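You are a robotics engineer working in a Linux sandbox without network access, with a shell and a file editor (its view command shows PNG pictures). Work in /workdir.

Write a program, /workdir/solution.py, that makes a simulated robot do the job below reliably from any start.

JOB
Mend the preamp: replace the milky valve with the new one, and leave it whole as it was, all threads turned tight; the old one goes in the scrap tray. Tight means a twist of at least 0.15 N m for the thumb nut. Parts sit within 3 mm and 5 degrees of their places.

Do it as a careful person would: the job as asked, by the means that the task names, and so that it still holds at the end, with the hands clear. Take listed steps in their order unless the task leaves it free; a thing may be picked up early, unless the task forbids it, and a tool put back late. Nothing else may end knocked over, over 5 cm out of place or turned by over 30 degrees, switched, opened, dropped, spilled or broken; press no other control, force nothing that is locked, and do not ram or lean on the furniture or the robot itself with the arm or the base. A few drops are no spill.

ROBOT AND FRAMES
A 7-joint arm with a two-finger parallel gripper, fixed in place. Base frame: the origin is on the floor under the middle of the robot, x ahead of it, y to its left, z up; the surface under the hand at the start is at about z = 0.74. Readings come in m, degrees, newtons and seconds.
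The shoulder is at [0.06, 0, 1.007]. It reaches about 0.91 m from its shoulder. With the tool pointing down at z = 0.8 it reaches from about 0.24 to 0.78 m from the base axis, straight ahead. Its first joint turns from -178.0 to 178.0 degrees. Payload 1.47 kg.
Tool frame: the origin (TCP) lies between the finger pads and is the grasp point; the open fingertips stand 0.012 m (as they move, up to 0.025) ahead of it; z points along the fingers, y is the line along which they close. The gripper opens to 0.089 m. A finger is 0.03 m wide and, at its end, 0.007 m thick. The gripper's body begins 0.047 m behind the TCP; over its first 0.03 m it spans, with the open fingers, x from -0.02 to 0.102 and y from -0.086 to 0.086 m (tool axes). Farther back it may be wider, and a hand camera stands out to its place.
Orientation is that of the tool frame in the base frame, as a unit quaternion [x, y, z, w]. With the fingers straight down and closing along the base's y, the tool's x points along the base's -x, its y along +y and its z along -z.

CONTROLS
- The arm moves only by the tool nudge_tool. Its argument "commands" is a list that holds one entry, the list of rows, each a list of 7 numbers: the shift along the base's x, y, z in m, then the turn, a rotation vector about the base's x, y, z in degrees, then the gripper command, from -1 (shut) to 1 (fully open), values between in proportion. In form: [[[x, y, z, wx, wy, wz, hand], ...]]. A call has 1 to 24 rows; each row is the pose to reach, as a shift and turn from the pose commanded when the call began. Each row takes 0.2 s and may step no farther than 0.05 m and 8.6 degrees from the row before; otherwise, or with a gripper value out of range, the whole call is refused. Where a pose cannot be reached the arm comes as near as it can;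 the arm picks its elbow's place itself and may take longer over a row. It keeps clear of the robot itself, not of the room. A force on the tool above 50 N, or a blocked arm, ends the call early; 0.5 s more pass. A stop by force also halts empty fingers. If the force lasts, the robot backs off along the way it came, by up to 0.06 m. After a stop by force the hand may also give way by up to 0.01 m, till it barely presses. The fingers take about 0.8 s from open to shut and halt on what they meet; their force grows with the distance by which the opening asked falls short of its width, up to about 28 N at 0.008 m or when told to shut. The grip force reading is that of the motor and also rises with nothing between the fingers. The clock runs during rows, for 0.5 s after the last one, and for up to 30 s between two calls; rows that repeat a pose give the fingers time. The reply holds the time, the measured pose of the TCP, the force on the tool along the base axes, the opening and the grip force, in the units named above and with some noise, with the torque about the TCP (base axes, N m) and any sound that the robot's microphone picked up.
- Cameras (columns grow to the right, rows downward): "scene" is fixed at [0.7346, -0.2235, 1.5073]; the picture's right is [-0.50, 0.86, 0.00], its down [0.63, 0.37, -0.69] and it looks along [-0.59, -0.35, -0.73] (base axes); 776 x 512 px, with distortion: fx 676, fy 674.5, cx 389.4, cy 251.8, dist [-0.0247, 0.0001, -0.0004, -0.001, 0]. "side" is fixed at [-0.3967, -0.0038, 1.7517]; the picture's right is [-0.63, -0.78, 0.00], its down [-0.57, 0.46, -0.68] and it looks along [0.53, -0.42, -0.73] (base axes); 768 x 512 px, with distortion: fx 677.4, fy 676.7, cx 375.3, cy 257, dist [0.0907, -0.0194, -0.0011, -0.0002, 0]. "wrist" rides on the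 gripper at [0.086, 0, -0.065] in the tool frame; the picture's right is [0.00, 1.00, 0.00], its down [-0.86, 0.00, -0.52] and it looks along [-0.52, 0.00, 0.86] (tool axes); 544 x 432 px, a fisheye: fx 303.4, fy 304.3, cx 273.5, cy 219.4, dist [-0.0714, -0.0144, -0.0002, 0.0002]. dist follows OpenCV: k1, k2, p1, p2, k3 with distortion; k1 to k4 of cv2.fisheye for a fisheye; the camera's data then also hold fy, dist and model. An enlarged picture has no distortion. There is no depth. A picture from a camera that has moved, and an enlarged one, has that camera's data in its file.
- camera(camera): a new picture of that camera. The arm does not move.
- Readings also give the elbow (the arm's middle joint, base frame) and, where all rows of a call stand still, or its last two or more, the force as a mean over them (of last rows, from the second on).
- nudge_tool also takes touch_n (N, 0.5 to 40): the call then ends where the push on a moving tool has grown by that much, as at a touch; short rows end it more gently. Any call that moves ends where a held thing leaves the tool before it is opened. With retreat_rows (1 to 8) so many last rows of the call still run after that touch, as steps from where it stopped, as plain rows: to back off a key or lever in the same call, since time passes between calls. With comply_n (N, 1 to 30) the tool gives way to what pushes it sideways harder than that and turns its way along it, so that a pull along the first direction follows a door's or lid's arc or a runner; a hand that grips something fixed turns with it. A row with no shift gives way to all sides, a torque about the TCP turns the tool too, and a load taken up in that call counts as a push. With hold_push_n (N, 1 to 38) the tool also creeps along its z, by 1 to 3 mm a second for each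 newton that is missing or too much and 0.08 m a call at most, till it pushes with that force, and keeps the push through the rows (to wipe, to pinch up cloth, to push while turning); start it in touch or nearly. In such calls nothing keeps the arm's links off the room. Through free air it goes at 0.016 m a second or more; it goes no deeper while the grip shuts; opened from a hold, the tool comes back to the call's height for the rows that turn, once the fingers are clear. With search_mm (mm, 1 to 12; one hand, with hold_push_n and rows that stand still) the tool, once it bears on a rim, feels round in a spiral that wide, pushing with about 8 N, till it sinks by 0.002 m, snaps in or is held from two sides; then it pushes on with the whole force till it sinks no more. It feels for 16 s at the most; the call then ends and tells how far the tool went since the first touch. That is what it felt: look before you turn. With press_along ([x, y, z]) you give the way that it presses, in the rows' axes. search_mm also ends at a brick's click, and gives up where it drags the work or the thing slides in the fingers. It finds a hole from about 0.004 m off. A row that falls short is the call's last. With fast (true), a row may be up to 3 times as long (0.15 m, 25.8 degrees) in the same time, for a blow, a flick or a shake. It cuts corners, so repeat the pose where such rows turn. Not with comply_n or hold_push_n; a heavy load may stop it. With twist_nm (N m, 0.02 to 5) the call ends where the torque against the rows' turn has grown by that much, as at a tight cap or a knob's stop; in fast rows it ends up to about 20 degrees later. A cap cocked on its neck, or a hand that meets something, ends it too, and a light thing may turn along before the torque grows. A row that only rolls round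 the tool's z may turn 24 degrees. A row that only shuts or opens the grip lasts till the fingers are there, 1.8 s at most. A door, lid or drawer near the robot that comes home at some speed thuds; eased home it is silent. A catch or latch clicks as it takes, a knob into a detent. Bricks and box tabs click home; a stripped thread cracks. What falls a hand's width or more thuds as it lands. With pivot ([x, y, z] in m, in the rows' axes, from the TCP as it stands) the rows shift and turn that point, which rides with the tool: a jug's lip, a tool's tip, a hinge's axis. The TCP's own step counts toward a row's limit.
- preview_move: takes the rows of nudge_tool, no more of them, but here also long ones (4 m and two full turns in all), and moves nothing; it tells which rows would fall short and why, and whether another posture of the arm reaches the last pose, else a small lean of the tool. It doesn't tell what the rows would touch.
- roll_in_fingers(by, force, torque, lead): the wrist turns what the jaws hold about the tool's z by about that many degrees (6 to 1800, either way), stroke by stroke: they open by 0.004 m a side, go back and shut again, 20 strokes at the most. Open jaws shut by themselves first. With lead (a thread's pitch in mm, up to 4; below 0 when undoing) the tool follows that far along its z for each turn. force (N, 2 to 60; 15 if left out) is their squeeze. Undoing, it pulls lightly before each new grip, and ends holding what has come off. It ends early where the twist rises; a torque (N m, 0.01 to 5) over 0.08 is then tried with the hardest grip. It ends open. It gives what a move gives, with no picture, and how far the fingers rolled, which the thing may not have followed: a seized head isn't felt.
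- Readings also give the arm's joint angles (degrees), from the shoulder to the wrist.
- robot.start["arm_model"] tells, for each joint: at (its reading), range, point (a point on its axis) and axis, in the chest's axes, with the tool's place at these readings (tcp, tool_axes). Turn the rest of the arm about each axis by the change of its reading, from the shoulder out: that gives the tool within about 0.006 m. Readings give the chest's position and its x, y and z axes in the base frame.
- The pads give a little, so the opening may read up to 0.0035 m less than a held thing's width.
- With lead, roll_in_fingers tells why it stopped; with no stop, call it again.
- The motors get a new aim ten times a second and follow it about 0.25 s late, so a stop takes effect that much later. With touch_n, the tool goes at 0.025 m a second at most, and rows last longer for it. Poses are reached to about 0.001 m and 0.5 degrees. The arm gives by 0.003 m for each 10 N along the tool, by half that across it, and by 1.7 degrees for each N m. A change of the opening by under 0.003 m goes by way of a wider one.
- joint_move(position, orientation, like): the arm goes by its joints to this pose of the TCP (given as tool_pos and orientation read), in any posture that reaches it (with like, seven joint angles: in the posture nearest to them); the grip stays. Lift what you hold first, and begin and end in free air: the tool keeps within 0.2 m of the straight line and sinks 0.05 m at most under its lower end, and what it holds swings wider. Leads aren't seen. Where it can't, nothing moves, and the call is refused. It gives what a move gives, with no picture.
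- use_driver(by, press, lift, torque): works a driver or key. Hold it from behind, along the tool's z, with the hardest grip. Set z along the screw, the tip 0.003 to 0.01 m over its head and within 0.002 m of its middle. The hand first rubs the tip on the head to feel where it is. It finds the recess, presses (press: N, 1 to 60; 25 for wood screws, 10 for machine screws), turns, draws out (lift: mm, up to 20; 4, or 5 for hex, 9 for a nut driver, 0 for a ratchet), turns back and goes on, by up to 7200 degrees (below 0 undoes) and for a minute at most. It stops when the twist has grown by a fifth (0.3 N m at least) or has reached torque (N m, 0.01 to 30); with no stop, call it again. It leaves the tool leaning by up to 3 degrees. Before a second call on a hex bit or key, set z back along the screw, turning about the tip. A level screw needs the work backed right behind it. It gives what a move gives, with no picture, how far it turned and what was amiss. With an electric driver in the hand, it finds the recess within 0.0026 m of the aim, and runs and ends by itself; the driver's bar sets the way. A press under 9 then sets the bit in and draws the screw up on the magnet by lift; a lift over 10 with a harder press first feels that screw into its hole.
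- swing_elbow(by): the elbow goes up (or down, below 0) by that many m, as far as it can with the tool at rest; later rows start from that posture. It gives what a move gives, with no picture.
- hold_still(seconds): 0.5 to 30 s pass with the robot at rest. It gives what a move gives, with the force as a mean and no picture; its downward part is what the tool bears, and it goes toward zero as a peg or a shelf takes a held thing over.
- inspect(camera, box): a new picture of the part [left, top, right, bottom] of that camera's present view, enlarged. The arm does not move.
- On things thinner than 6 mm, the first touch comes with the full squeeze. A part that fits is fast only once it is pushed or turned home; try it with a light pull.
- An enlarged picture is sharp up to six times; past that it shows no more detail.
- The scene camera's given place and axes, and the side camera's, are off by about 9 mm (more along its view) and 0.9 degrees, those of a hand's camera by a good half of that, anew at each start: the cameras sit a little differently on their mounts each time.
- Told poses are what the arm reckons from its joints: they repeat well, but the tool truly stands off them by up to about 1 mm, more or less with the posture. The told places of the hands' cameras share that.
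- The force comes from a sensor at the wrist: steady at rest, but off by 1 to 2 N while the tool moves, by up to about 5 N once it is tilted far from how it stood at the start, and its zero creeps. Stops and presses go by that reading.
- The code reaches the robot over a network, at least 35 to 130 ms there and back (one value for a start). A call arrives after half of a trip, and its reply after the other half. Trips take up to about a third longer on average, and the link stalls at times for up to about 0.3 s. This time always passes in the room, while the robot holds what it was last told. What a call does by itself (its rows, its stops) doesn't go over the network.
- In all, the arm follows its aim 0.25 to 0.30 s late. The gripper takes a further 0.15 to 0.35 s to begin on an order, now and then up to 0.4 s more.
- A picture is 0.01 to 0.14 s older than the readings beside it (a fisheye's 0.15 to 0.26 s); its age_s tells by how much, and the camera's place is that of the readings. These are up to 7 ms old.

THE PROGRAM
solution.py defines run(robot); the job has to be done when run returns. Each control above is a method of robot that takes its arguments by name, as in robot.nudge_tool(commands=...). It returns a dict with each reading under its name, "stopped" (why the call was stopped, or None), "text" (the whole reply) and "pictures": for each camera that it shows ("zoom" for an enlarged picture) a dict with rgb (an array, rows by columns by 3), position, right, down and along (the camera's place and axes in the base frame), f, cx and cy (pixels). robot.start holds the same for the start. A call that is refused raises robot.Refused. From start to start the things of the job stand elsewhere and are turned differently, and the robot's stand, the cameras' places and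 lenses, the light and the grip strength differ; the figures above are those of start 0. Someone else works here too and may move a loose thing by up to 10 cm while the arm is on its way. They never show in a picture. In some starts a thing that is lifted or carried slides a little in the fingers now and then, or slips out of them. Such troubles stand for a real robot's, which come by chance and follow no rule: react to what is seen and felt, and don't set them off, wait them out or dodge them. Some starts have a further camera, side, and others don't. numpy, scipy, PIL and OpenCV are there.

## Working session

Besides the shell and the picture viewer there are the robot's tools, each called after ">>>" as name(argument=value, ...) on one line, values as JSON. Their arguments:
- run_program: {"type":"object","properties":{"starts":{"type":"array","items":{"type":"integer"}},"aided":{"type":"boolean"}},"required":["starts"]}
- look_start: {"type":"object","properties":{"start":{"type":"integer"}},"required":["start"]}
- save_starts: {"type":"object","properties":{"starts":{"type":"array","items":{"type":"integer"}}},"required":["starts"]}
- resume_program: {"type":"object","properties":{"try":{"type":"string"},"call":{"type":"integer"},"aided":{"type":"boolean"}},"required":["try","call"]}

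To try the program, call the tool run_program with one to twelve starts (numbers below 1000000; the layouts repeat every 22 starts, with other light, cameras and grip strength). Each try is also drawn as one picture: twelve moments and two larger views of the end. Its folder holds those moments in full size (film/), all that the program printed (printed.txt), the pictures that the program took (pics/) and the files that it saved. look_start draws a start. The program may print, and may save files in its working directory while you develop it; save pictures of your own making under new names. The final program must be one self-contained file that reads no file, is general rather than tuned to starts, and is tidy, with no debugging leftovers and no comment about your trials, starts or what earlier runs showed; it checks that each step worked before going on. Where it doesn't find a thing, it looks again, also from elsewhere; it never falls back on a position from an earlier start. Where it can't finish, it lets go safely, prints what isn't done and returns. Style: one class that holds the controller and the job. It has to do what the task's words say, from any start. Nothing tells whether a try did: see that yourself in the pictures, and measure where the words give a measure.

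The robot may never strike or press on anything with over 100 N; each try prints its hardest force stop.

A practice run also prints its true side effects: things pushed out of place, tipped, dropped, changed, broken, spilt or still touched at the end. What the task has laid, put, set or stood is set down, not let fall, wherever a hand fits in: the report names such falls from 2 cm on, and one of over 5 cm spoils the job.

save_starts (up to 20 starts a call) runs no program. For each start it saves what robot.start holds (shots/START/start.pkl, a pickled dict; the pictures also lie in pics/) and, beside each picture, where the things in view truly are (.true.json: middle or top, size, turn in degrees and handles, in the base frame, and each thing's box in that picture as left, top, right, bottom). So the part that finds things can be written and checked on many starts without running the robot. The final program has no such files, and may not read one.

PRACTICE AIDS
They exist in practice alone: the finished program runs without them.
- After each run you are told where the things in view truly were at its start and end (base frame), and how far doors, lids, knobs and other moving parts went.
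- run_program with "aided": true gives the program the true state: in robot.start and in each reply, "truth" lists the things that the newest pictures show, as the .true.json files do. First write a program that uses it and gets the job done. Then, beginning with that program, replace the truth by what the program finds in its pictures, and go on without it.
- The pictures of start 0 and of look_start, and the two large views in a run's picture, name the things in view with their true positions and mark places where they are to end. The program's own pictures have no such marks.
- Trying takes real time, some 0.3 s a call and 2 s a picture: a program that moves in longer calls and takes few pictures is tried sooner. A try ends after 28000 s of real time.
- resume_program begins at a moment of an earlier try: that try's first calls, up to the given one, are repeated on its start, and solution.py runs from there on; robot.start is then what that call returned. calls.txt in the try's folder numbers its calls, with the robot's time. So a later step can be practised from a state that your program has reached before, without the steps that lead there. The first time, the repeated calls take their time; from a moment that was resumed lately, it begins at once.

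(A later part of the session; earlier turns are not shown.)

```bash
cd /workdir; cat src/a2_map.py; cat src/z_dev.py
```

```text
def cylinder_points(radius, low, high, spacing, centre=(0, 0)):
    """Points on an upright cylinder and its two ends."""
    points = box_points((-radius, -radius, low), (radius, radius, high), spacing)
    points[:, :2] *= (np.abs(points[:, :2]).max(1) / (np.hypot(*points[:, :2].T) + 1e-9))[:, None]
    return points + [*centre, 0]


def part_points(name, spacing):
    """Points on a part, in its own frame."""
    if name in NUTS:
        return cylinder_points(NUT_RADIUS, -NUT_HEIGHT, 0, spacing)
    if name == 'guard':
        return box_points((*np.negative(GUARD_HALF), -GUARD_HEIGHT), (*GUARD_HALF, 0), spacing)
    if name == 'tray':
        points = box_points((*np.negative(TRAY_HALF), 0), (*TRAY_HALF, TRAY_HEIGHT), spacing)
        return points[(np.abs(points[:, :2]) > np.subtract(TRAY_HALF, 0.004)).any(1)]
    if name == 'preamp':
        return np.vstack([box_points((-0.094, -0.035, BENCH), (0.094, 0.083, CHASSIS_TOP), spacing),
                          box_points((0.054, -0.053, BENCH), (0.074, -0.035, BENCH + 0.034), spacing),
                          box_points((-0.074, 0.043, CHASSIS_TOP), (-0.016, 0.075, BENCH + 0.092), spacing),
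                          cylinder_points(0.0125, CHASSIS_TOP, BENCH + 0.086, spacing, (0.05, 0.0625)),
                          *[cylinder_points(radius, CHASSIS_TOP, top, spacing, (side * x, 0)) for side in (-1, 1)
                            for radius, top, x in ((0.004, STUD_TOP, STUD_X), (0.018, SOCKET_TOP, SOCKET_X))]])
    return np.vstack([cylinder_points(0.01, 0, BASE_SPAN[0], spacing),
                      cylinder_points(BASE_RADIUS, BASE_SPAN[0], VALVE_LENGTH - 0.008, spacing),
                      cylinder_points(0.009, VALVE_LENGTH - 0.008, VALVE_LENGTH, spacing)])


def moved(pose, points):
    return np.asarray(points) @ pose[1].T + pose[0]


def scan(views, frame):
    """What the views agree on at each cell and level of the map that lies in a frame."""
    layers = []
    for z in LEVELS:
        points = plane(frame[0], bearing(frame[1][:, 0]), MAP_LOW, MAP_HIGH, CELL, z)
        pixels = [project(view, points) for view in views]
        values = {material: np.stack([sample(view[material], place) for view, place in zip(views, pixels)])
                  for material in ('wood', 'dark', 'white', 'brass', 'red', 'teal')}
        layer = {material: agreed(value, 0.25) for material, value in values.items()}
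        layer['views'] = np.isfinite(values['wood']).sum(0)
        layer['solid'] = (values['wood'] > 0.7).sum(0) <= layer['views'] // 6
        layer['clear'] = (values['wood'] + values['red'] + values['teal'] > 0.7).sum(0) > layer['views'] // 6
        layer['wood'] = agreed(values['wood'], 0.5)
        layers.append(layer)
    return {key: np.array([layer[key] for layer in layers]) for key in layers[0]}


def relief(volume, known):
    """The height of what stands on each cell, leaving out the known cells and what lies before the bench.

    A thing counts as far up as it is unbroken; round a thin dark neck, a wider head counts too.
    """
    solid = volume['solid'] & ~known
    solid &= (np.cumsum(~volume['solid'][0], 0) > 0) | volume['solid'][0].all(0)
    standing = np.cumprod(ndimage.binary_dilation(solid, np.ones((1, 3, 3)), mask=np.roll(solid, 1, 0)), 0) > 0
    feet = ndimage.label(standing[1])[0]
    areas = np.bincount(feet.ravel())[feet] * CELL ** 2
    dark = solid & (volume['dark'] > 0.6) & (volume['views'] >= 2)
    necks = dark[6:9].all(0) & (areas < 0.006) & (feet > 0)
    heads = dark & ndimage.binary_dilation(necks, ndimage.iterate_structure(np.ones((3, 3)), 11))
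    return np.where(standing | heads, LEVELS[:, None, None] + 0.004, BENCH).max(0)


def template(name, lying=False):
    """How a part shows in a scan: groups of (material, points inside it), and points just outside."""
    def ring(radius, *heights):
        return np.array([turn('z', angle) @ [radius, 0, z] for z in heights for angle in range(0, 360, 60)])

    if name in NUTS:
        return [('brass', ring(0.007, -0.004, -0.01))], np.vstack([ring(0.022, -0.008), ring(0.005, 0.024)])
    if name in ('guard', 'tray'):
        material, half, z = ('dark', GUARD_HALF, -0.004) if name == 'guard' else ('red', TRAY_HALF, 0.014)
        inner, outer = (rectangle(z * UP, np.add(half, gap), DARK, (6, 4))[:, :3] for gap in (-0.007, 0.009))
        return [(material, inner)], outer
    glass = 'dark' if name == 'new valve' else 'white'
    groups = [(glass, ring(0.003, 0.056 if glass == 'dark' else 0.066)), (glass, ring(0.005, 0.074))]
    if lying or glass == 'dark':
        groups.insert(0, ('dark', ring(0.007, 0.022)))
    return groups, np.vstack([ring(0.026, 0.022, 0.05, 0.074), ring(0.004, -0.012, 0.102)])


def resting_poses(name):
    """The ways in which a part can rest on a level surface at height zero."""
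    turns = [turn('z', yaw) for yaw in range(0, 360, 10)]
    if name in NUTS:
        return [(NUT_HEIGHT * UP, np.eye(3))]
    if name in ('guard', 'tray'):
        return [((name == 'guard') * GUARD_HEIGHT * UP, rotation) for rotation in turns[:18]]
    return [(0 * UP, np.eye(3))] + [(BASE_RADIUS * UP, rotation @ turn('y', LYING)) for rotation in turns]


def candidates(volume, name, support, count):
    """The best matches of a part that rests at some height: (score, pose in the map's frame)."""
    def mean(material, points):
        points = points[points[:, 2] > support]
        levels = np.abs(points[:, 2:] - LEVELS).argmin(1)
        shifts = -np.round(points[:, 1::-1] / CELL).astype(int)
        return np.mean([np.roll(volume[material][level], shift, (0, 1)) for level, shift in zip(levels, shifts)], 0)

    def match(pose):
        groups, outside = template(name, lean(pose[1]) > 45)
        inside = np.prod([mean(material, moved(pose, points)) for material, points in groups], 0) ** (1 / len(groups))
        outside = moved(pose, outside)
        return inside * (1 - mean(groups[-1][0], outside)) ** 2 * (0.3 + 0.7 * mean('clear', outside))

    poses = [raised(pose, support) for pose in resting_poses(name)]
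    scores = np.array([match(pose) for pose in poses])
    found = []
    for row, column in peaks(scores.max(0), count, 0.02 / CELL):
        position, rotation = poses[scores[:, row, column].argmax()]
        position = position + [*(MAP_LOW + CELL * np.array([column, row])), 0]
        found.append((scores[:, row, column].max(), (position, rotation)))
    return found


def cells(frame, points):
    """The rows and columns of the map in a frame at which base-frame points lie."""
    local = np.clip(moved(invert(frame), points)[..., :2], MAP_LOW, MAP_HIGH)
    index = np.round((local - MAP_LOW) / CELL).astype(int)
    return index[..., 1], index[..., 0]


def match_preamp(views, centre, reach):
    """The best match of the preamp near a point, by its teal chassis, dark middle and brass nuts."""
    cell = 0.006

    def layer(material, z):
        return agreed(seen(views, material, plane(centre, 0, [-reach] * 2, [reach] * 2, cell, z)), 0.5)

    teal, dark, brass = layer('teal', CHASSIS_TOP), layer('dark', GUARD_TOP), layer('brass', GUARD_TOP + NUT_HEIGHT)
    best = 0.0, None
    for yaw in range(0, 360, 6):
        nuts = [average(brass, patch(cell, yaw, (0.016, 0.016), (side * STUD_X, 0), 0.016)) for side in (-1, 1)]
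        score = ((np.minimum(*nuts) + 0.02) * (average(teal, patch(cell, yaw, (0.095, 0.06), (0, 0.024))) + 0.02)
                 * (average(dark, patch(cell, yaw, (0.05, 0.022))) + 0.02))
        row, column = peaks(score, 1, 1)[0]
        if score[row, column] > best[0]:
            position = np.array([*(centre[:2] + cell * np.array([column, row]) - reach), 0])
            best = score[row, column], (position, turn('z', yaw))
    return best


def part_outline(name, eye, details):
    """A part's outline in its own frame; without details, only edges that have no close neighbours."""
    if 'nut' in name:
        return nut_outline(eye, details, -DARK if name == 'glaring nut' else BRASS)
    if name == 'guard':
        return guard_outline(details)
    if name == 'tray':
        return rectangle(TRAY_HEIGHT * UP, TRAY_HALF, RED, (10, 14))
    if name == 'socket':
        return socket_outline(eye, details)
    return valve_outline(eye, {'new valve': DARK, 'old valve': MILKY, 'held valve': None}[name])


def fit_part(views, name, pose, frame, spread, reaches):
    """Fits a part that may have shifted along and turned about the axes of a frame: its pose and quality."""
    inner, fits = compose(invert(frame), pose), []
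    for shape in [name] + ['glaring nut'] * (name in NUTS):
        fitted = frame
        for details, stage in ((False, reaches[:-2]), (True, reaches[-2:])):
            fitted, quality, _ = fit_outline(
                views, lambda eye: placed(part_outline(shape, moved(invert(inner), eye), details), *inner),
                fitted, spread, stage)
        fits.append((compose(fitted, inner), quality))
        if quality > 0.8:
            break
    return max(fits, key=lambda fit: fit[1])


def with_stripe(views, pose):
    """A valve's pose turned so that its x points to the white stripe; None if that isn't in sight."""
    outward = arc(np.zeros(3), 1, DARK, 360, (-0.5, 359.5))[:, :3]
    points = moved(pose, outward * (BASE_RADIUS + 0.0003) + np.linspace(0.017, 0.028, 6)[:, None, None] * UP)
    ridges = []
    for view in views:
        light = np.median(sample(view['light'], project(view, points)), 0)
        sight = unit((moved(invert(pose), view['position']) - outward * BASE_RADIUS) * [1, 1, 0])
        ridge = (np.mean([np.roll(light, step) for step in range(-5, 6)], 0)
                 - np.maximum(np.roll(light, 14), np.roll(light, -14)))
        ridges.append(np.nan_to_num(ridge) * ((sight * outward).sum(1) > 0.3))
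    ridge = np.max(ridges, 0)
    return (pose[0], pose[1] @ turn('z', ridge.argmax())) if ridge.max() > 0.25 else None


def lying_grasp(pose, along, half, pitch):
    """A grasp over a lying valve, so far along it; the hand leans toward the dome unless half is 180."""
    rotation = tool_down(bearing(pose[1][:, 2]) + half, pitch)
    corner = rotation @ [-0.015 * np.sign(pitch), 0, FINGERTIP]
    return moved(pose, along * UP) - 0.012 * UP - corner, rotation


def grasps(name, pose):
    """The tool poses in which a resting part can be gripped."""
    position, rotation = pose
    headings = range(0, 360, 4)
    if name in NUTS:
        return [(position + NUT_GRIP * UP, tool_down(heading)) for heading in headings]
    if name == 'guard':
        return [(position + 0.004 * UP, tool_down(bearing(rotation[:, 0]) + half)) for half in (0, 180)]
    if lean(rotation) < 45:
        return [(moved(pose, VALVE_GRIP * UP), tool_down(bearing(rotation[:, 0]) + heading, pitch))
                for heading in headings for pitch in (0, -10, 10, -20, 20, -30, 30)]
    return [lying_grasp(pose, along, half, pitch) for along in (0.052, 0.044, 0.06, 0.036, 0.028)
            for half in (0, 180) for pitch in range(-20, 61, 10)]


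def suits_standing(grasp, pose):
    """The merit of a grasp of a lying valve: best by its glass, and leaning so that it can be stood up."""
    toward_dome = np.degrees(np.arcsin(-grasp[1][:, 2] @ pose[1][:, 2]))
    along = moved(invert(pose), moved(grasp, 0.012 * UP))[2]
    return (1 - abs(toward_dome - 50) / 60 if toward_dome > 36 else -tilt_of(grasp) / 60) - abs(along - 0.05) / 0.04


def resting_pose(name, rotation, point):
    """The pose in which a part of that rotation rests with its middle on a point."""
    if 'valve' not in name:
        return point + (NUT_HEIGHT if name in NUTS else GUARD_HEIGHT) * UP, rotation
    if lean(rotation) < 45:
        return point, rotation
    return point + BASE_RADIUS * UP - rotation[:, 2] * [1, 1, 0] * VALVE_LENGTH / 2, rotation


def width_of(name):
    """A part's width between the fingers."""
    return 2 * (NUT_RADIUS if name in NUTS else GUARD_HALF[1] if name == 'guard' else VALVE_RADIUS)


# ---------------------------------------------------------------- development only
import pickle, time, traceback, functools
np.set_printoptions(suppress=True, linewidth=250, precision=4)
LOG = open('log.txt', 'w', buffering=1)
TRUE_NAME = {'old valve': 'milky valve', 'good valve': 'valve', 'guard': 'valve guard', 'tray': 'scrap tray', 'left nut': 'thumb nut', 'right nut': 'thumb nut'}
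CENTRE = {'guard': -0.0245, 'left nut': -0.008, 'right nut': -0.008, 'tray': 0.014}
DEV = None
def log(*a): print(f"{DEV.readings.get('clock', 0):6.1f}", '  ' * DEV.depth, *a, file=LOG)
def mm(v): return '(' + ','.join(f'{x * 1e3:.1f}' for x in v) + ')'

class Spy:
    def __init__(s, robot): s.r = robot; s.start = robot.start; s.Refused = robot.Refused; s.truth = robot.start.get('truth', []); s.n = 0
    def __getattr__(s, name):
        def call(**kw):
            o = getattr(s.r, name)(**kw); s.n += 1
            if 'truth' in o: s.truth = o['truth']
            extra = [l for l in o['text'].split('\n') if l and not l.startswith(('clock', 'tool_pos', 'orient', 'ft_f', 'mean f', 'moment', 'opening', 'grip_f', 'joint', 'elbow', 'chest'))]
            if name not in ('camera', 'inspect') and (extra or o['stopped']): log('!', s.n, {k: v for k, v in kw.items() if k.endswith(('_n', '_nm', '_mm'))}, 'z', o['tool_pos'][2], 'F', o['ft_force'], ' | '.join(extra)[:260])
            return o
        return call

class Dev(Mender):
    depth = 0; shots = 0
    def err(s, name, pose):
        if pose is None: return 'None'
        c = moved(pose, CENTRE.get(name, 0.0425) * UP); loc = moved(invert(s.preamp), c)
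        ts = [t for t in s.robot.truth if t['name'] == TRUE_NAME.get(name, name) and 'centre' in t]
        o = f'at {mm(loc)} lean {lean(pose[1]):.1f}'
        if ts:
            t = min(ts, key=lambda t: np.linalg.norm(c - t['centre']))
            o += f" err {mm(c - t['centre'])} tilt {t['tilt']} yaw {wrap(bearing(pose[1][:, 0]) + 90 * ('valve' in name) - t['yaw']):.0f}"
        return o
    def look(s, *a, **k):
        v = Mender.look(s, *a, **k); s.shots += 1; v['n'] = s.shots
        if SAVE: pickle.dump(({k: x for k, x in v.items() if k in ('rgb', 'position', 'axes', 'f', 'fy', 'cx', 'cy', 'dist', 'model', 'bench')} | {'hidden': np.isnan(v['wood'])}, {k: x for k, x in s.readings.items() if k != 'pictures'}, s.robot.truth, s.preamp), open(f'v{s.shots:03d}.pkl', 'wb'))
        return v
    def make_chart(s, views):
        Mender.make_chart(s, views)
        for n, p in s.loose.items(): log('chart', n, s.err(n, p))
        log('preamp', s.err('guard', s.seat('guard')), 'mount', mm(s.mount[0]))
        im = cv2.applyColorMap(np.clip((s.chart[1] - BENCH) / 0.29 * 255, 0, 255).astype(np.uint8), cv2.COLORMAP_TURBO); im[(s.chart[1] == BENCH) & ~s.chart[2]] = 128
        cv2.imwrite(f'map{s.shots:03d}.png', im[::-1])
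    def fit_preamp(s, views, *a, **k):
        p, q = Mender.fit_preamp(s, views, *a, **k); log(f"fit_preamp v{views[-1]['n']} q{q:.2f} stray {s.strays(p) * 1e3:.1f}"); return p, q
    def locate(s, name, *a, **k):
        p = Mender.locate(s, name, *a, **k); log('located', name, s.err(name, p)); return p
    def check_hand(s):
        before = s.in_hand; v = Mender.check_hand(s)
        log('in hand', s.held, 'change', mm(s.in_hand[0] - before[0]), s.err(s.held, compose(s.pose, s.in_hand))); return v
    def lower(s, target, force):
        g = Mender.lower(s, target, force); log(f'lower gap {g * 1e3:.1f} push {s.push:.1f}'); return g
    def choose_grasp(s, name, pose, *a):
        g = Mender.choose_grasp(s, name, pose, *a)
        log(f'grasp {name} h {wrap(heading_of(g[1]) - bearing(s.preamp[1][:, 0])):.0f} lean {lean(g[1] @ FINGERS_DOWN):.0f} room {s.room_for_hand([g], name)[0] * 1e3:.0f} arm', np.round(arm_posture(*g), 2)); return g
    def choose_place(s, *a):
        p = Mender.choose_place(s, *a); g = s.tool_for(p)
        log(f'place {s.held} {mm(moved(invert(s.preamp), p[0]))} h {wrap(heading_of(g[1]) - bearing(s.preamp[1][:, 0])):.0f} room {s.room_for_hand([g], s.held)[0] * 1e3:.0f} arm', np.round(arm_posture(*g), 2)); return p
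    def twist(s, angle, *a, **k):
        r = Mender.twist(s, angle, *a, **k); s.moments.append(s.readings['moment'][2])
        if a: log(f"twist {angle:.0f} z {s.pose[0][2]:.4f} F {s.readings['ft_force']} push {s.push} M {s.readings['moment'][2]} j {s.readings['joint angles'][2]} {s.roll}")
        return r
    def draw_up(s, steps, limit):
        z = s.pose[0][2]; r = Mender.draw_up(s, steps, limit); log('draw_up', r, f'{(s.pose[0][2] - z) * 1e3:.1f}', s.pushes[-len(steps) - (not r):]); return r
    pushes = []
    def nudge(s, rows, **k):
        r = Mender.nudge(s, rows, **k); s.pushes.append(s.push); return r
    def tighten(s, name, h):
        s.moments = []; t = Mender.tighten(s, name, h); log(f'tighten {t:.3f} grip', s.readings['grip_force'], s.moments); return t
    moments = []
    def attempt(s, step, *a, **k):
        @functools.wraps(step)
        def go(*a):
            log('==', step.__name__, *a, 'call', s.robot.n)
            pickle.dump({k: v for k, v in s.__dict__.items() if k not in ('robot', 'fields')}, open(f'state{s.robot.n}.pkl', 'wb'))
            try: step(*a)
            except Exception as e: log('SETBACK', repr(e), [f.name for f in traceback.extract_tb(e.__traceback__)][1:], 'call', s.robot.n, 'view', s.shots); raise
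        return Mender.attempt(s, go, *a, **k) if s.readings['clock'] < LIMIT or step == s.stand_clear else False
_fit_part, _with_stripe = fit_part, with_stripe
def fit_part(views, name, pose, *a):
    p, q = _fit_part(views, name, pose, *a); log(f"fit {name} v{views[-1]['n']} q{q:.2f} moved {mm(p[0] - pose[0])}")
    if SAVE: pickle.dump((name, [v['n'] for v in views], pose, a, p, q), open(f"f{views[-1]['n']:03d}_{name.replace(' ', '')}.pkl", 'wb'))
    return p, q
def with_stripe(views, pose):
    p = _with_stripe(views, pose); log(f"stripe v{views[-1]['n']}", p and f'turn {wrap(bearing(p[1][:, 0]) - bearing(pose[1][:, 0])):.0f} ' + DEV.err('new valve', p)); return p

SAVE, LIMIT = True, 1400
MOST_SETBACKS = 4
def run(robot):
    global DEV
    t = time.time()
    if STATE:
        import base64, zlib
        DEV = Dev.__new__(Dev); DEV.__dict__.update(pickle.loads(zlib.decompress(base64.b64decode(STATE[1])))); DEV.robot = Spy(robot); DEV.fields = {}; DEV.__dict__.setdefault('sounds', []); DEV.robot.n = STATE[0]
    else: DEV = Dev(Spy(robot))
    try: DEV.run()
    except Exception as e: log(traceback.format_exc()); print('CRASH', repr(e), traceback.extract_tb(e.__traceback__)[-1].name)
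    print('clock', DEV.readings['clock'], 'real', round(time.time() - t), 'looks', DEV.shots)
STATE = None
```

```bash
cd /workdir; sed -n 1,420p src/b_class.py
```

```text
class Mender:
    """Holds the robot, what is known of the bench, and the steps of the job."""

    def __init__(self, robot):
        self.robot = robot
        self.readings = robot.start
        self.opening = robot.start['opening']
        self.chance = np.random.default_rng(0)
        self.lens = robot.start['pictures']['wrist']
        self.lens_in_tool = compose(invert(self.pose), told_pose(self.lens))
        self.mount = np.zeros(3), np.eye(3)     # the hand camera's true pose in its told one
        self.bench_colour = None
        self.preamp = None
        self.chart = None                       # the map's frame, heights and bare bench
        self.fields = {}
        self.seats = {'guard': (GUARD_TOP * UP, np.eye(3))}
        for side, nut, valve in zip((-1, 1), NUTS, ('good valve', 'old valve')):
            self.seats[nut] = np.array([side * STUD_X, 0, GUARD_TOP + NUT_HEIGHT]), np.eye(3)
            self.seats[valve] = np.array([side * SOCKET_X, 0, CHASSIS_TOP]), turn('z', -90)
        self.fitted = set(self.seats)
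        self.loose = {'tray': None, 'new valve': None}
        self.done = set()                       # the parts that were checked in their last place
        self.mistakes = []                      # places where a part seemed to be but was not
        self.held = None
        self.in_hand = None
        self.sounds = []

    # Moving

    @property
    def pose(self):
        return np.array(self.readings['tool_pos']), Rotation.from_quat(self.readings['orientation']).as_matrix()

    @property
    def roll(self):
        return self.readings['joint angles'][6]

    @property
    def push(self):
        """The upward force on the tool."""
        return self.readings.get('mean force', self.readings['ft_force'])[2]

    def nudge(self, rows, **feel):
        """Runs rows of (shift, turn), notices a part that is lost, and tells whether something stopped them."""
        hand = np.clip(2 * self.opening / FULL_OPENING - 1, -1, 1)
        commands = [[[float(value) for value in (*shift, *spin, hand)] for shift, spin in rows]]
        self.readings = self.robot.nudge_tool(commands=commands, **feel)
        self.sounds += [self.readings['heard']] if 'heard' in self.readings else []
        if self.held and self.readings['opening'] < width_of(self.held) - 0.008:
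            name = self.release()
            raise RuntimeError(f'the {name} slipped out of the fingers')
        return bool(self.readings['stopped'])

    def shift(self, rise, count=1, rest=0, **feel):
        """Goes straight up or down from the pose that was last commanded."""
        rows = [(rise * UP * min(1, step / count), 0 * UP) for step in range(1, count + rest + 1)]
        return self.nudge(rows, **feel)

    def follow(self, poses, **feel):
        poses = poses + poses[-1:]
        for first in range(0, len(poses), 20):
            position, rotation = self.pose
            rows = [(point - position, Rotation.from_matrix(turned @ rotation.T).as_rotvec(degrees=True))
                    for point, turned in poses[first:first + 20]]
            if self.nudge(rows, **feel):
                require(feel, 'the arm met something')
                return True
        require(feel or np.linalg.norm(self.pose[0] - poses[-1][0]) < 0.006, 'the arm fell short')
        return False

    def move(self, goal, pace=0.04, **feel):
        """Goes to a pose in a straight line, so far a row."""
        position, rotation = self.pose
        shift, spin = goal[0] - position, Rotation.from_matrix(goal[1] @ rotation.T).as_rotvec()
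        count = int(max(np.linalg.norm(shift) / pace, np.degrees(np.linalg.norm(spin)) / 7.5)) + 1
        return self.follow([within_reach((position + share * shift, Rotation.from_rotvec(share * spin).as_matrix() @ rotation))
                            for share in np.arange(1, count + 1) / count], **feel)

    def arc_to(self, goal):
        """Poses on the floor along an arc about the shoulder, turning the way that the last joint allows."""
        ends = []
        for (position, rotation), roll in ((self.pose, self.roll), (goal, arm_posture(*goal)[2])):
            azimuth = bearing(position - SHOULDER)
            heading = 180 + azimuth - roll
            heading += wrap(heading_of(rotation) - heading)
            tilt = Rotation.from_matrix(tool_down(heading).T @ rotation).as_rotvec(degrees=True)
            ends.append(np.array([azimuth, np.hypot(*(position - SHOULDER)[:2]), heading, *tilt]))
        change = np.abs(ends[1] - ends[0])
        length = np.hypot(np.radians(change[0]) * max(ends[0][1], ends[1][1]), change[1])
        count = int(max(length / 0.04, np.linalg.norm(change[2:]) / 7.5)) + 2
        return [(SHOULDER * [1, 1, 0] + radius * turn('z', azimuth)[:, 0],
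                 tool_down(heading) @ Rotation.from_rotvec(tilt, degrees=True).as_matrix())
                for azimuth, radius, heading, *tilt in np.linspace(*ends, count)]

    def travel(self, goal):
        """Goes up as far as the way needs, across, and down to a pose."""
        way = self.arc_to(goal)
        points = hand_points(max(self.opening, self.readings['opening']))
        if self.held:
            points = np.vstack([points, moved(self.in_hand, part_points(self.held, 0.012))])
        floor = BENCH + (0.1 if np.linalg.norm(way[-1][0] - way[0][0]) > 0.04 else 0.02)
        lowest = min((points @ rotation.T)[:, 2].min() for _, rotation in way)
        level = max(self.pose[0][2], goal[0][2], floor - lowest)
        while True:
            path = [within_reach(raised(pose, level)) for pose in way]
            if level >= CRUISE or self.room(path, points).min() >= 0.02:
                break
            level += 0.01
        if level > self.pose[0][2] + 0.002:
            self.move(path[0])
        self.follow(path[1:])
        if np.linalg.norm(self.pose[0] - goal[0]) > 0.002:
            self.move(goal)

    def twist(self, angle, shift=0 * UP, **feel):
        """Rolls the hand about the vertical, with a slight shift on the way."""
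        count = int(abs(angle) / 23.5) + 1
        return self.nudge([(share * shift, share * angle * UP) for share in np.arange(1, count + 1) / count], **feel)

    def draw_up(self, steps, limit):
        """Pulls what is gripped up by some steps; where that takes more than a force, goes back and says so."""
        for count, step in enumerate(steps, 1):
            self.shift(step, 2, rest=2)
            if self.push < -limit:
                self.shift(-sum(steps[:count]), 2)
                return False
        return True

    def set_fingers(self, opening):
        self.opening = opening
        self.shift(0)

    def rise(self):
        """Goes up clear of everything and takes the arm's plain posture, elbow up."""
        position, rotation = self.pose
        self.move((np.array([*position[:2], max(position[2], CRUISE)]), rotation))
        position, rotation = self.handy(self.pose[0], heading_of(rotation))
        like = [bearing(position - SHOULDER), 0, 0, 100, 0, 90, arm_posture(position, rotation)[2]]
        self.readings = self.robot.joint_move(position=position.tolist(), like=[float(angle) for angle in like],
                                              orientation=Rotation.from_matrix(rotation).as_quat().tolist())

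    @staticmethod
    def handy(position, heading, pitch=0.0):
        """A pose near the one asked for that the arm reaches with ease."""
        outward = (position - SHOULDER) * [1, 1, 0]
        position = position + unit(outward) * max(0.0, 0.3 - np.linalg.norm(outward))
        roll = np.clip(wrap(180 + bearing(outward) - heading), -150, 150)
        return within_reach((position, tool_down(180 + bearing(outward) - roll, pitch)))

    # Seeing

    def look(self, point=None, size=0.0, at_hand=False):
        """A view from the hand; if asked, enlarged round a point. A held part screens it unless it is looked at."""
        palm = box_points((-0.02, -0.04, -0.048), (0.045, 0.04, -0.046), 0.02)
        screens = [moved(self.pose, box) for box in (palm, *finger_sections(self.readings['opening']))]
        if self.held and not at_hand:
            screens.append(moved(compose(self.pose, self.in_hand), 1.05 * part_points(self.held, 0.012)))
        if point is None:
            picture = self.robot.camera(camera='wrist')['pictures']['wrist']
        else:
            lens = dict(self.lens)
            lens['position'], lens['axes'] = compose(compose(self.pose, self.lens_in_tool), self.mount)
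            half = min(lens['f'] * size / np.linalg.norm(point - lens['position']), 200)
            middle = np.clip(project(lens, point), half, np.array(lens['rgb'].shape[1::-1]) - half)
            box = [int(value) for value in (*(middle - half), *(middle + half))]
            picture = self.robot.inspect(camera='wrist', box=box)['pictures']['zoom']
        return make_view(picture, self.mount, self.bench_colour, screens)

    def face(self, point, heading, height=0.135):
        """Brings the hand camera to look at a point along a heading, from as near as there is room."""
        for lift in np.arange(height, 0.4, 0.02):
            pose = self.handy(point + lift * UP + (0.047 - 0.6 * lift) * turn('z', heading)[:, 0], heading)
            if self.room([pose], hand_points(self.opening))[0] >= 0.02:
                break
        self.travel(pose)

    def find_preamp(self):
        """Finds the preamp roughly: in the first pictures, or else by looking round."""
        views = [make_view(picture, self.mount, None) for picture in self.robot.start['pictures'].values()]
        score, pose = max((match_preamp([view], self.pose[0], 0.6) for view in views), key=lambda match: match[0])
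        here = bearing(self.pose[0] - SHOULDER)
        for azimuth in sorted(range(-160, 161, 40), key=lambda angle: abs(angle - here)):
            if score > 0.13:
                break
            self.travel(self.handy(SHOULDER * [1, 1, 0] + turn('z', azimuth) @ [0.45, 0, CRUISE], azimuth + 30))
            score, pose = match_preamp([self.look()], self.pose[0], 0.6)
        require(score > 0.13, 'the preamp is not in sight')
        self.preamp = pose

    def preamp_outline(self, eye, details):
        """The preamp as it now is, in its own frame."""
        return np.vstack([chassis_outline(eye)] + [
            placed(part_outline(name, eye - self.seats[name][0], details), *self.seats[name])
            for name in ('guard', *NUTS) if name in self.fitted])

    def fit_preamp(self, views, reaches, calibrate=False):
        """The preamp's pose in some views and the quality of the fit; may correct the camera's mount too."""
        pose = self.preamp
        for details, stage in ((False, reaches[:-3]), (True, reaches[-3:])):
            pose, quality, change = fit_outline(views, lambda eye: self.preamp_outline(eye, details), pose,
                                                (0.01, 0.01, 0, 0, 0, 3), stage, calibrate)
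            if calibrate:
                self.mount = compose(self.mount, (change[:3], Rotation.from_rotvec(change[3:]).as_matrix()))
                for view in views:
                    view['position'], view['axes'] = compose(view['told'], self.mount)
        return pose, quality

    def strays(self, pose):
        """How far a pose of the preamp puts its studs from where they are thought to be."""
        studs = [[-STUD_X, 0, 0], [STUD_X, 0, 0]]
        return np.linalg.norm(moved(pose, studs) - moved(self.preamp, studs), axis=1).max()

    def confirm_preamp(self, view):
        pose, quality = self.fit_preamp([view], (0.006, 0.004, 0.003, 0.002, 0.0015))
        require(quality > 0.3 and self.strays(pose) < 0.003, 'the preamp is not where it was')

    def survey(self):
        """Looks the bench over, finds the preamp and the loose parts, and maps the rest."""
        views, first = [], self.chart is None
        for x, y, heading, pitch in SURVEY:
            heading += bearing(self.preamp[1][:, 0])
            eye = moved(self.preamp, [x, y, 1.1]) + self.chance.uniform(-0.02, 0.02, 3) * [1, 1, 0]
            self.travel(self.handy(eye + 0.086 * turn('z', heading)[:, 0], heading, pitch))
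            views.append(self.look())
        self.bench_colour = np.median([view['bench'] for view in views], 0)
        pose, quality = self.fit_preamp(views, (0.004, 0.003, 0.002, 0.0015))
        if first or quality < 0.4 or self.strays(pose) > 0.002:
            self.study_preamp(views, first)
        self.make_chart(views)

    def study_preamp(self, views, calibrate):
        """Finds the preamp's exact pose, and the camera's mount with it, from afar and then from close by."""
        self.preamp = match_preamp(views, self.preamp[0], 0.3)[1]
        self.preamp, quality = self.fit_preamp(views, (0.016, 0.01, 0.006, 0.004, 0.003, 0.002, 0.0015), calibrate)
        require(quality > 0.4, 'the preamp cannot be made out')
        close = []
        for x, heading in ((STUD_X, 180), (STUD_X, 270), (-STUD_X, 270), (-STUD_X, 0)):
            self.travel(self.handy(moved(self.preamp, [x, 0, STUD_TOP + 0.07]), bearing(self.preamp[1][:, 0]) + heading))
            close.append(self.look())
        self.preamp, quality = self.fit_preamp(views + 2 * close, (0.003, 0.002, 0.0015, 0.001), calibrate)
        require(quality > 0.4, 'the preamp cannot be made out')

    def make_chart(self, views):
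        volume = scan(views, self.preamp)
        for name in NUTS:
            if name in self.fitted - self.done and not self.is_seated(name, views):
                self.note_loose(name, self.seat(name))
        for name, last in list(self.loose.items()):
            by_seat = last and name in self.seats and np.linalg.norm((last[0] - self.seat(name)[0])[:2]) < 0.02
            if by_seat and self.is_seated(name, views):
                self.note_fitted(name)
            else:
                self.loose[name] = self.pick_out(volume, name)
        known = np.zeros(volume['solid'].shape[1:], bool)
        for name, pose in self.parts().items():
            known[cells(self.preamp, moved(pose, part_points(name, 0.003)))] = True
        known = ndimage.binary_dilation(ndimage.binary_fill_holes(known), iterations=3)
        heights = relief(volume, known)
        self.chart = self.preamp, heights, (heights == BENCH) & (volume['wood'][0] > 0.6) & ~known
        self.fields = {}

    def is_seated(self, name, views):
        """Whether a part shows in its seat."""
        return all(agreed(seen(views, material, moved(self.seat(name), points)[None]), 0.4).mean() > 0.5
                   for material, points in template(name)[0][-2:])

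    def pick_out(self, volume, name):
        """The likeliest place of a loose part in a scan, or None."""
        last, found = self.loose[name], []
        doubts = [place for other, place in self.mistakes if other == name]
        doubts += [self.loose[other][0] for other in NUTS * 3 if name in NUTS and other != name and self.loose.get(other)]
        for score, pose in candidates(volume, name, BENCH, 12):
            x, y = moved(pose, ('valve' in name) * VALVE_LENGTH / 2 * UP)[:2]
            pose = compose(self.preamp, pose)
            if score > 0.3 and (abs(x) > 0.1 or abs(y - 0.024) > 0.065):
                distance = np.hypot(x, y) / 2 if last is None else np.linalg.norm((pose[0] - last[0])[:2])
                doubt = 0.3 * sum(np.linalg.norm(pose[0] - place) < 0.015 for place in doubts)
                found.append((score - distance - doubt, pose))
        if not found:
            return None
        pose = max(found, key=lambda entry: entry[0])[1]
        if name == 'guard' and last is not None and pose[1][:, 0] @ last[1][:, 0] < 0:
            return pose[0], pose[1] @ turn('z', 180)
        return pose

    def locate(self, name, views, reach=0.012):
        """Finds the exact pose of a loose part near where it is thought to rest."""
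        pose = self.loose[name]
        middle = moved(pose, ('valve' in name) * 0.047 * UP), np.eye(3)
        lying = bool(lean(pose[1]) > 45)
        spread = reach / 2, reach / 2, 0.0005, 0, 0, 8 * (lying or name in ('guard', 'tray'))
        guesses = [pose] + lying * [compose((middle[0], turn('z', 180)), compose(invert(middle), pose))]
        found, quality = max((fit_part(views, name, guess, middle, spread, (reach, reach / 2, 0.003, 0.002, 0.0012))
                              for guess in guesses), key=lambda fit: fit[1])
        if quality < 0.4:
            self.mistakes.append((name, pose[0]))
        require(quality >= 0.4, f'the {name} is not where it was thought to be')
        self.loose[name] = found
        return found

    def check_hand(self):
        """Measures how the held part sits in the fingers; returns the view."""
        name, pose = self.held, compose(self.pose, self.in_hand)
        if name == 'guard':
            view, spread = self.look(at_hand=True), (0.005, 0.0003, 0.003, 0.3, 4, 0.5)
        elif name in NUTS:
            view, spread = self.look(pose[0], 0.025, True), (0.002, 0.0002, 0.0007, 0, 1, 0)
        else:
            view, spread = self.look(moved(pose, 0.025 * UP), 0.04, True), (0.002, 0.0002, 0.002, 0.3, 3, 0)
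        reaches = (0.012,) * (name == 'guard') + (0.006, 0.003, 0.0015, 0.0008)
        found, quality = fit_part([view], 'held valve' if 'valve' in name else name, pose, self.pose, spread, reaches)
        if quality > 0.35:
            self.in_hand = compose(invert(self.pose), found)
        return view

    # Planning

    def seat(self, name):
        return compose(self.preamp, self.seats[name])

    def parts(self):
        """The poses of all parts that are known and not in the hand."""
        parts = {'preamp': self.preamp, **{name: self.seat(name) for name in sorted(self.fitted)}, **self.loose}
        return {name: pose for name, pose in parts.items() if pose is not None}

    def obstacles(self, without=None):
        """The distances to the nearest thing on the bench, and over the bench to the end of its bare part."""
        parts = {name: pose for name, pose in self.parts().items() if name != without}
        key = tuple((name, *np.round(pose[0] / CELL)) for name, pose in parts.items())
        if key not in self.fields:
            frame, heights, bare = self.chart
            heights = heights.copy()
            for name, pose in parts.items():
                points = moved(pose, part_points(name, 0.0025))
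                np.maximum.at(heights, cells(frame, points), points[:, 2])
            levels = BENCH + CELL * np.arange(1, 90)
            self.fields = {key: (ndimage.distance_transform_edt(levels[:, None, None] > heights + CELL / 2) * CELL,
                                 ndimage.distance_transform_edt(np.pad(bare & (heights == BENCH), 1))[1:-1, 1:-1] * CELL)}
        return self.fields[key]

    def room(self, poses, points, without=None):
        """For each pose, how far the points that ride with it stay from the things on the bench."""
        if self.chart is None:
            return np.ones(len(poses))
        field = self.obstacles(without)[0]
        cloud = np.array([moved(pose, points) for pose in poses])
        levels = np.clip(np.round((cloud[..., 2] - BENCH) / CELL).astype(int) - 1, 0, len(field) - 1)
        return field[(levels, *cells(self.chart[0], cloud))].min(1)

    def room_for_hand(self, poses, name):
        """The room round the hand at each pose, with its fingers off a part; -1 where it cannot get down there."""
        points = hand_points(width_of(name) + 0.02)
        room = self.room(poses, points, name)
        room[[moved(pose, points)[:, 2].min() < BENCH + 0.001 for pose in poses]] = -1
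        positions, rotations = map(np.array, zip(*poses))
        for lift in (0, HOVER):
            distance, bend, roll = arm_posture(positions + lift * UP, rotations)
            room[(distance > WRIST_REACH) | (distance < 0.25) | (bend < 20) | (np.abs(roll) > ROLL_LIMIT)] = -1
        return room

    def choose_grasp(self, name, pose, merit=lambda grasp: -tilt_of(grasp) / 60):
        """The grasp with the best merit and room, out of those that have room enough."""
        options = grasps(name, pose)
        room = self.room_for_hand(options, name)
        scores = [merit(grasp) + min(space, 0.025) / 0.025 - abs(arm_posture(*grasp)[2] - self.roll) / 1500
                  + self.chance.uniform(0, 0.02) if space >= 0.004 else -99 for grasp, space in zip(options, room)]
        require(max(scores) > -99, f'there is no room to grip the {name}')
        return options[int(np.argmax(scores))]

    def choose_place(self, points, rotation, merit):
        """The pose on one of some points, in any yaw, with the best merit for the held part and room for the hand."""
        options = [resting_pose(self.held, turn('z', yaw) @ rotation, point)
                   for yaw in range(0, 360, 15) for point in points]
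        scores = merit(options)
        best = np.argsort(-scores)[:1200]
        tools = [self.tool_for(options[index]) for index in best]
        room = self.room_for_hand(tools, self.held)
        if self.held == 'new valve' and lean(rotation) > 45:
            again = [lying_grasp(options[index], 0.052, 0, 50) for index in best]
            room = np.minimum(room, self.room_for_hand(again, self.held))
        rolls = arm_posture(*map(np.array, zip(*tools)))[2]
        scores = (scores[best] + np.minimum(room, 0.04) / 0.04 - np.abs(rolls - self.roll) / 1000
                  - ramp(np.abs(rolls), 130, 200) - 99 * (room < 0.004))
        require(scores.max() > -50, f'there is no room to put the {self.held} down')
        return options[best[scores.argmax()]]

    def free_place(self, rotation):
        """A pose for the held part on bare bench: near by, but well away from other things."""
        frame, spare = self.chart[0], self.obstacles()[1]
        points = plane(frame[0], bearing(frame[1][:, 0]), (-0.3, -0.3), (0.3, 0.16), 0.02, BENCH).reshape(-1, 3)
        points = points[spare[cells(frame, points)] > 0.025]
        require(len(points), 'there is no bare place on the bench')
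        shape, wanted = part_points(self.held, 0.02), 0.1 if 'valve' in self.held else 0.05

        def merit(poses):
            cloud = np.array([moved(pose, shape) for pose in poses])
            space, middle = spare[cells(frame, cloud)].min(1), cloud.mean(1)
            scores = (2 * np.minimum(space, wanted) / wanted - 99 * (space < 0.012)
                      - np.linalg.norm((middle - self.pose[0])[:, :2], axis=1)
                      - 3 * ramp(np.abs(np.linalg.norm((middle - SHOULDER)[:, :2], axis=1) - 0.46), 0.1, 0.25))
            if self.loose.get('new valve'):
                scores -= ramp(np.linalg.norm(cloud - self.loose['new valve'][0], axis=2).min(1), 0.16, 0.05)
            return scores + self.chance.uniform(0, 0.03, len(poses))

        return self.choose_place(points, rotation, merit)

    def tool_for(self, pose):
        """The tool pose that puts the held part in a pose."""
        return compose(pose, invert(self.in_hand))

    # Handling

    def grip(self, name, pose):
        """Shuts the fingers on a part that is in a pose."""
        self.set_fingers(0)
        require(abs(self.readings['opening'] - width_of(name)) < 0.005, f'the fingers missed the {name}')
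        position, rotation = compose(invert(self.pose), pose)
        self.held, self.in_hand = name, (position * [1, 0, 1], rotation)
```

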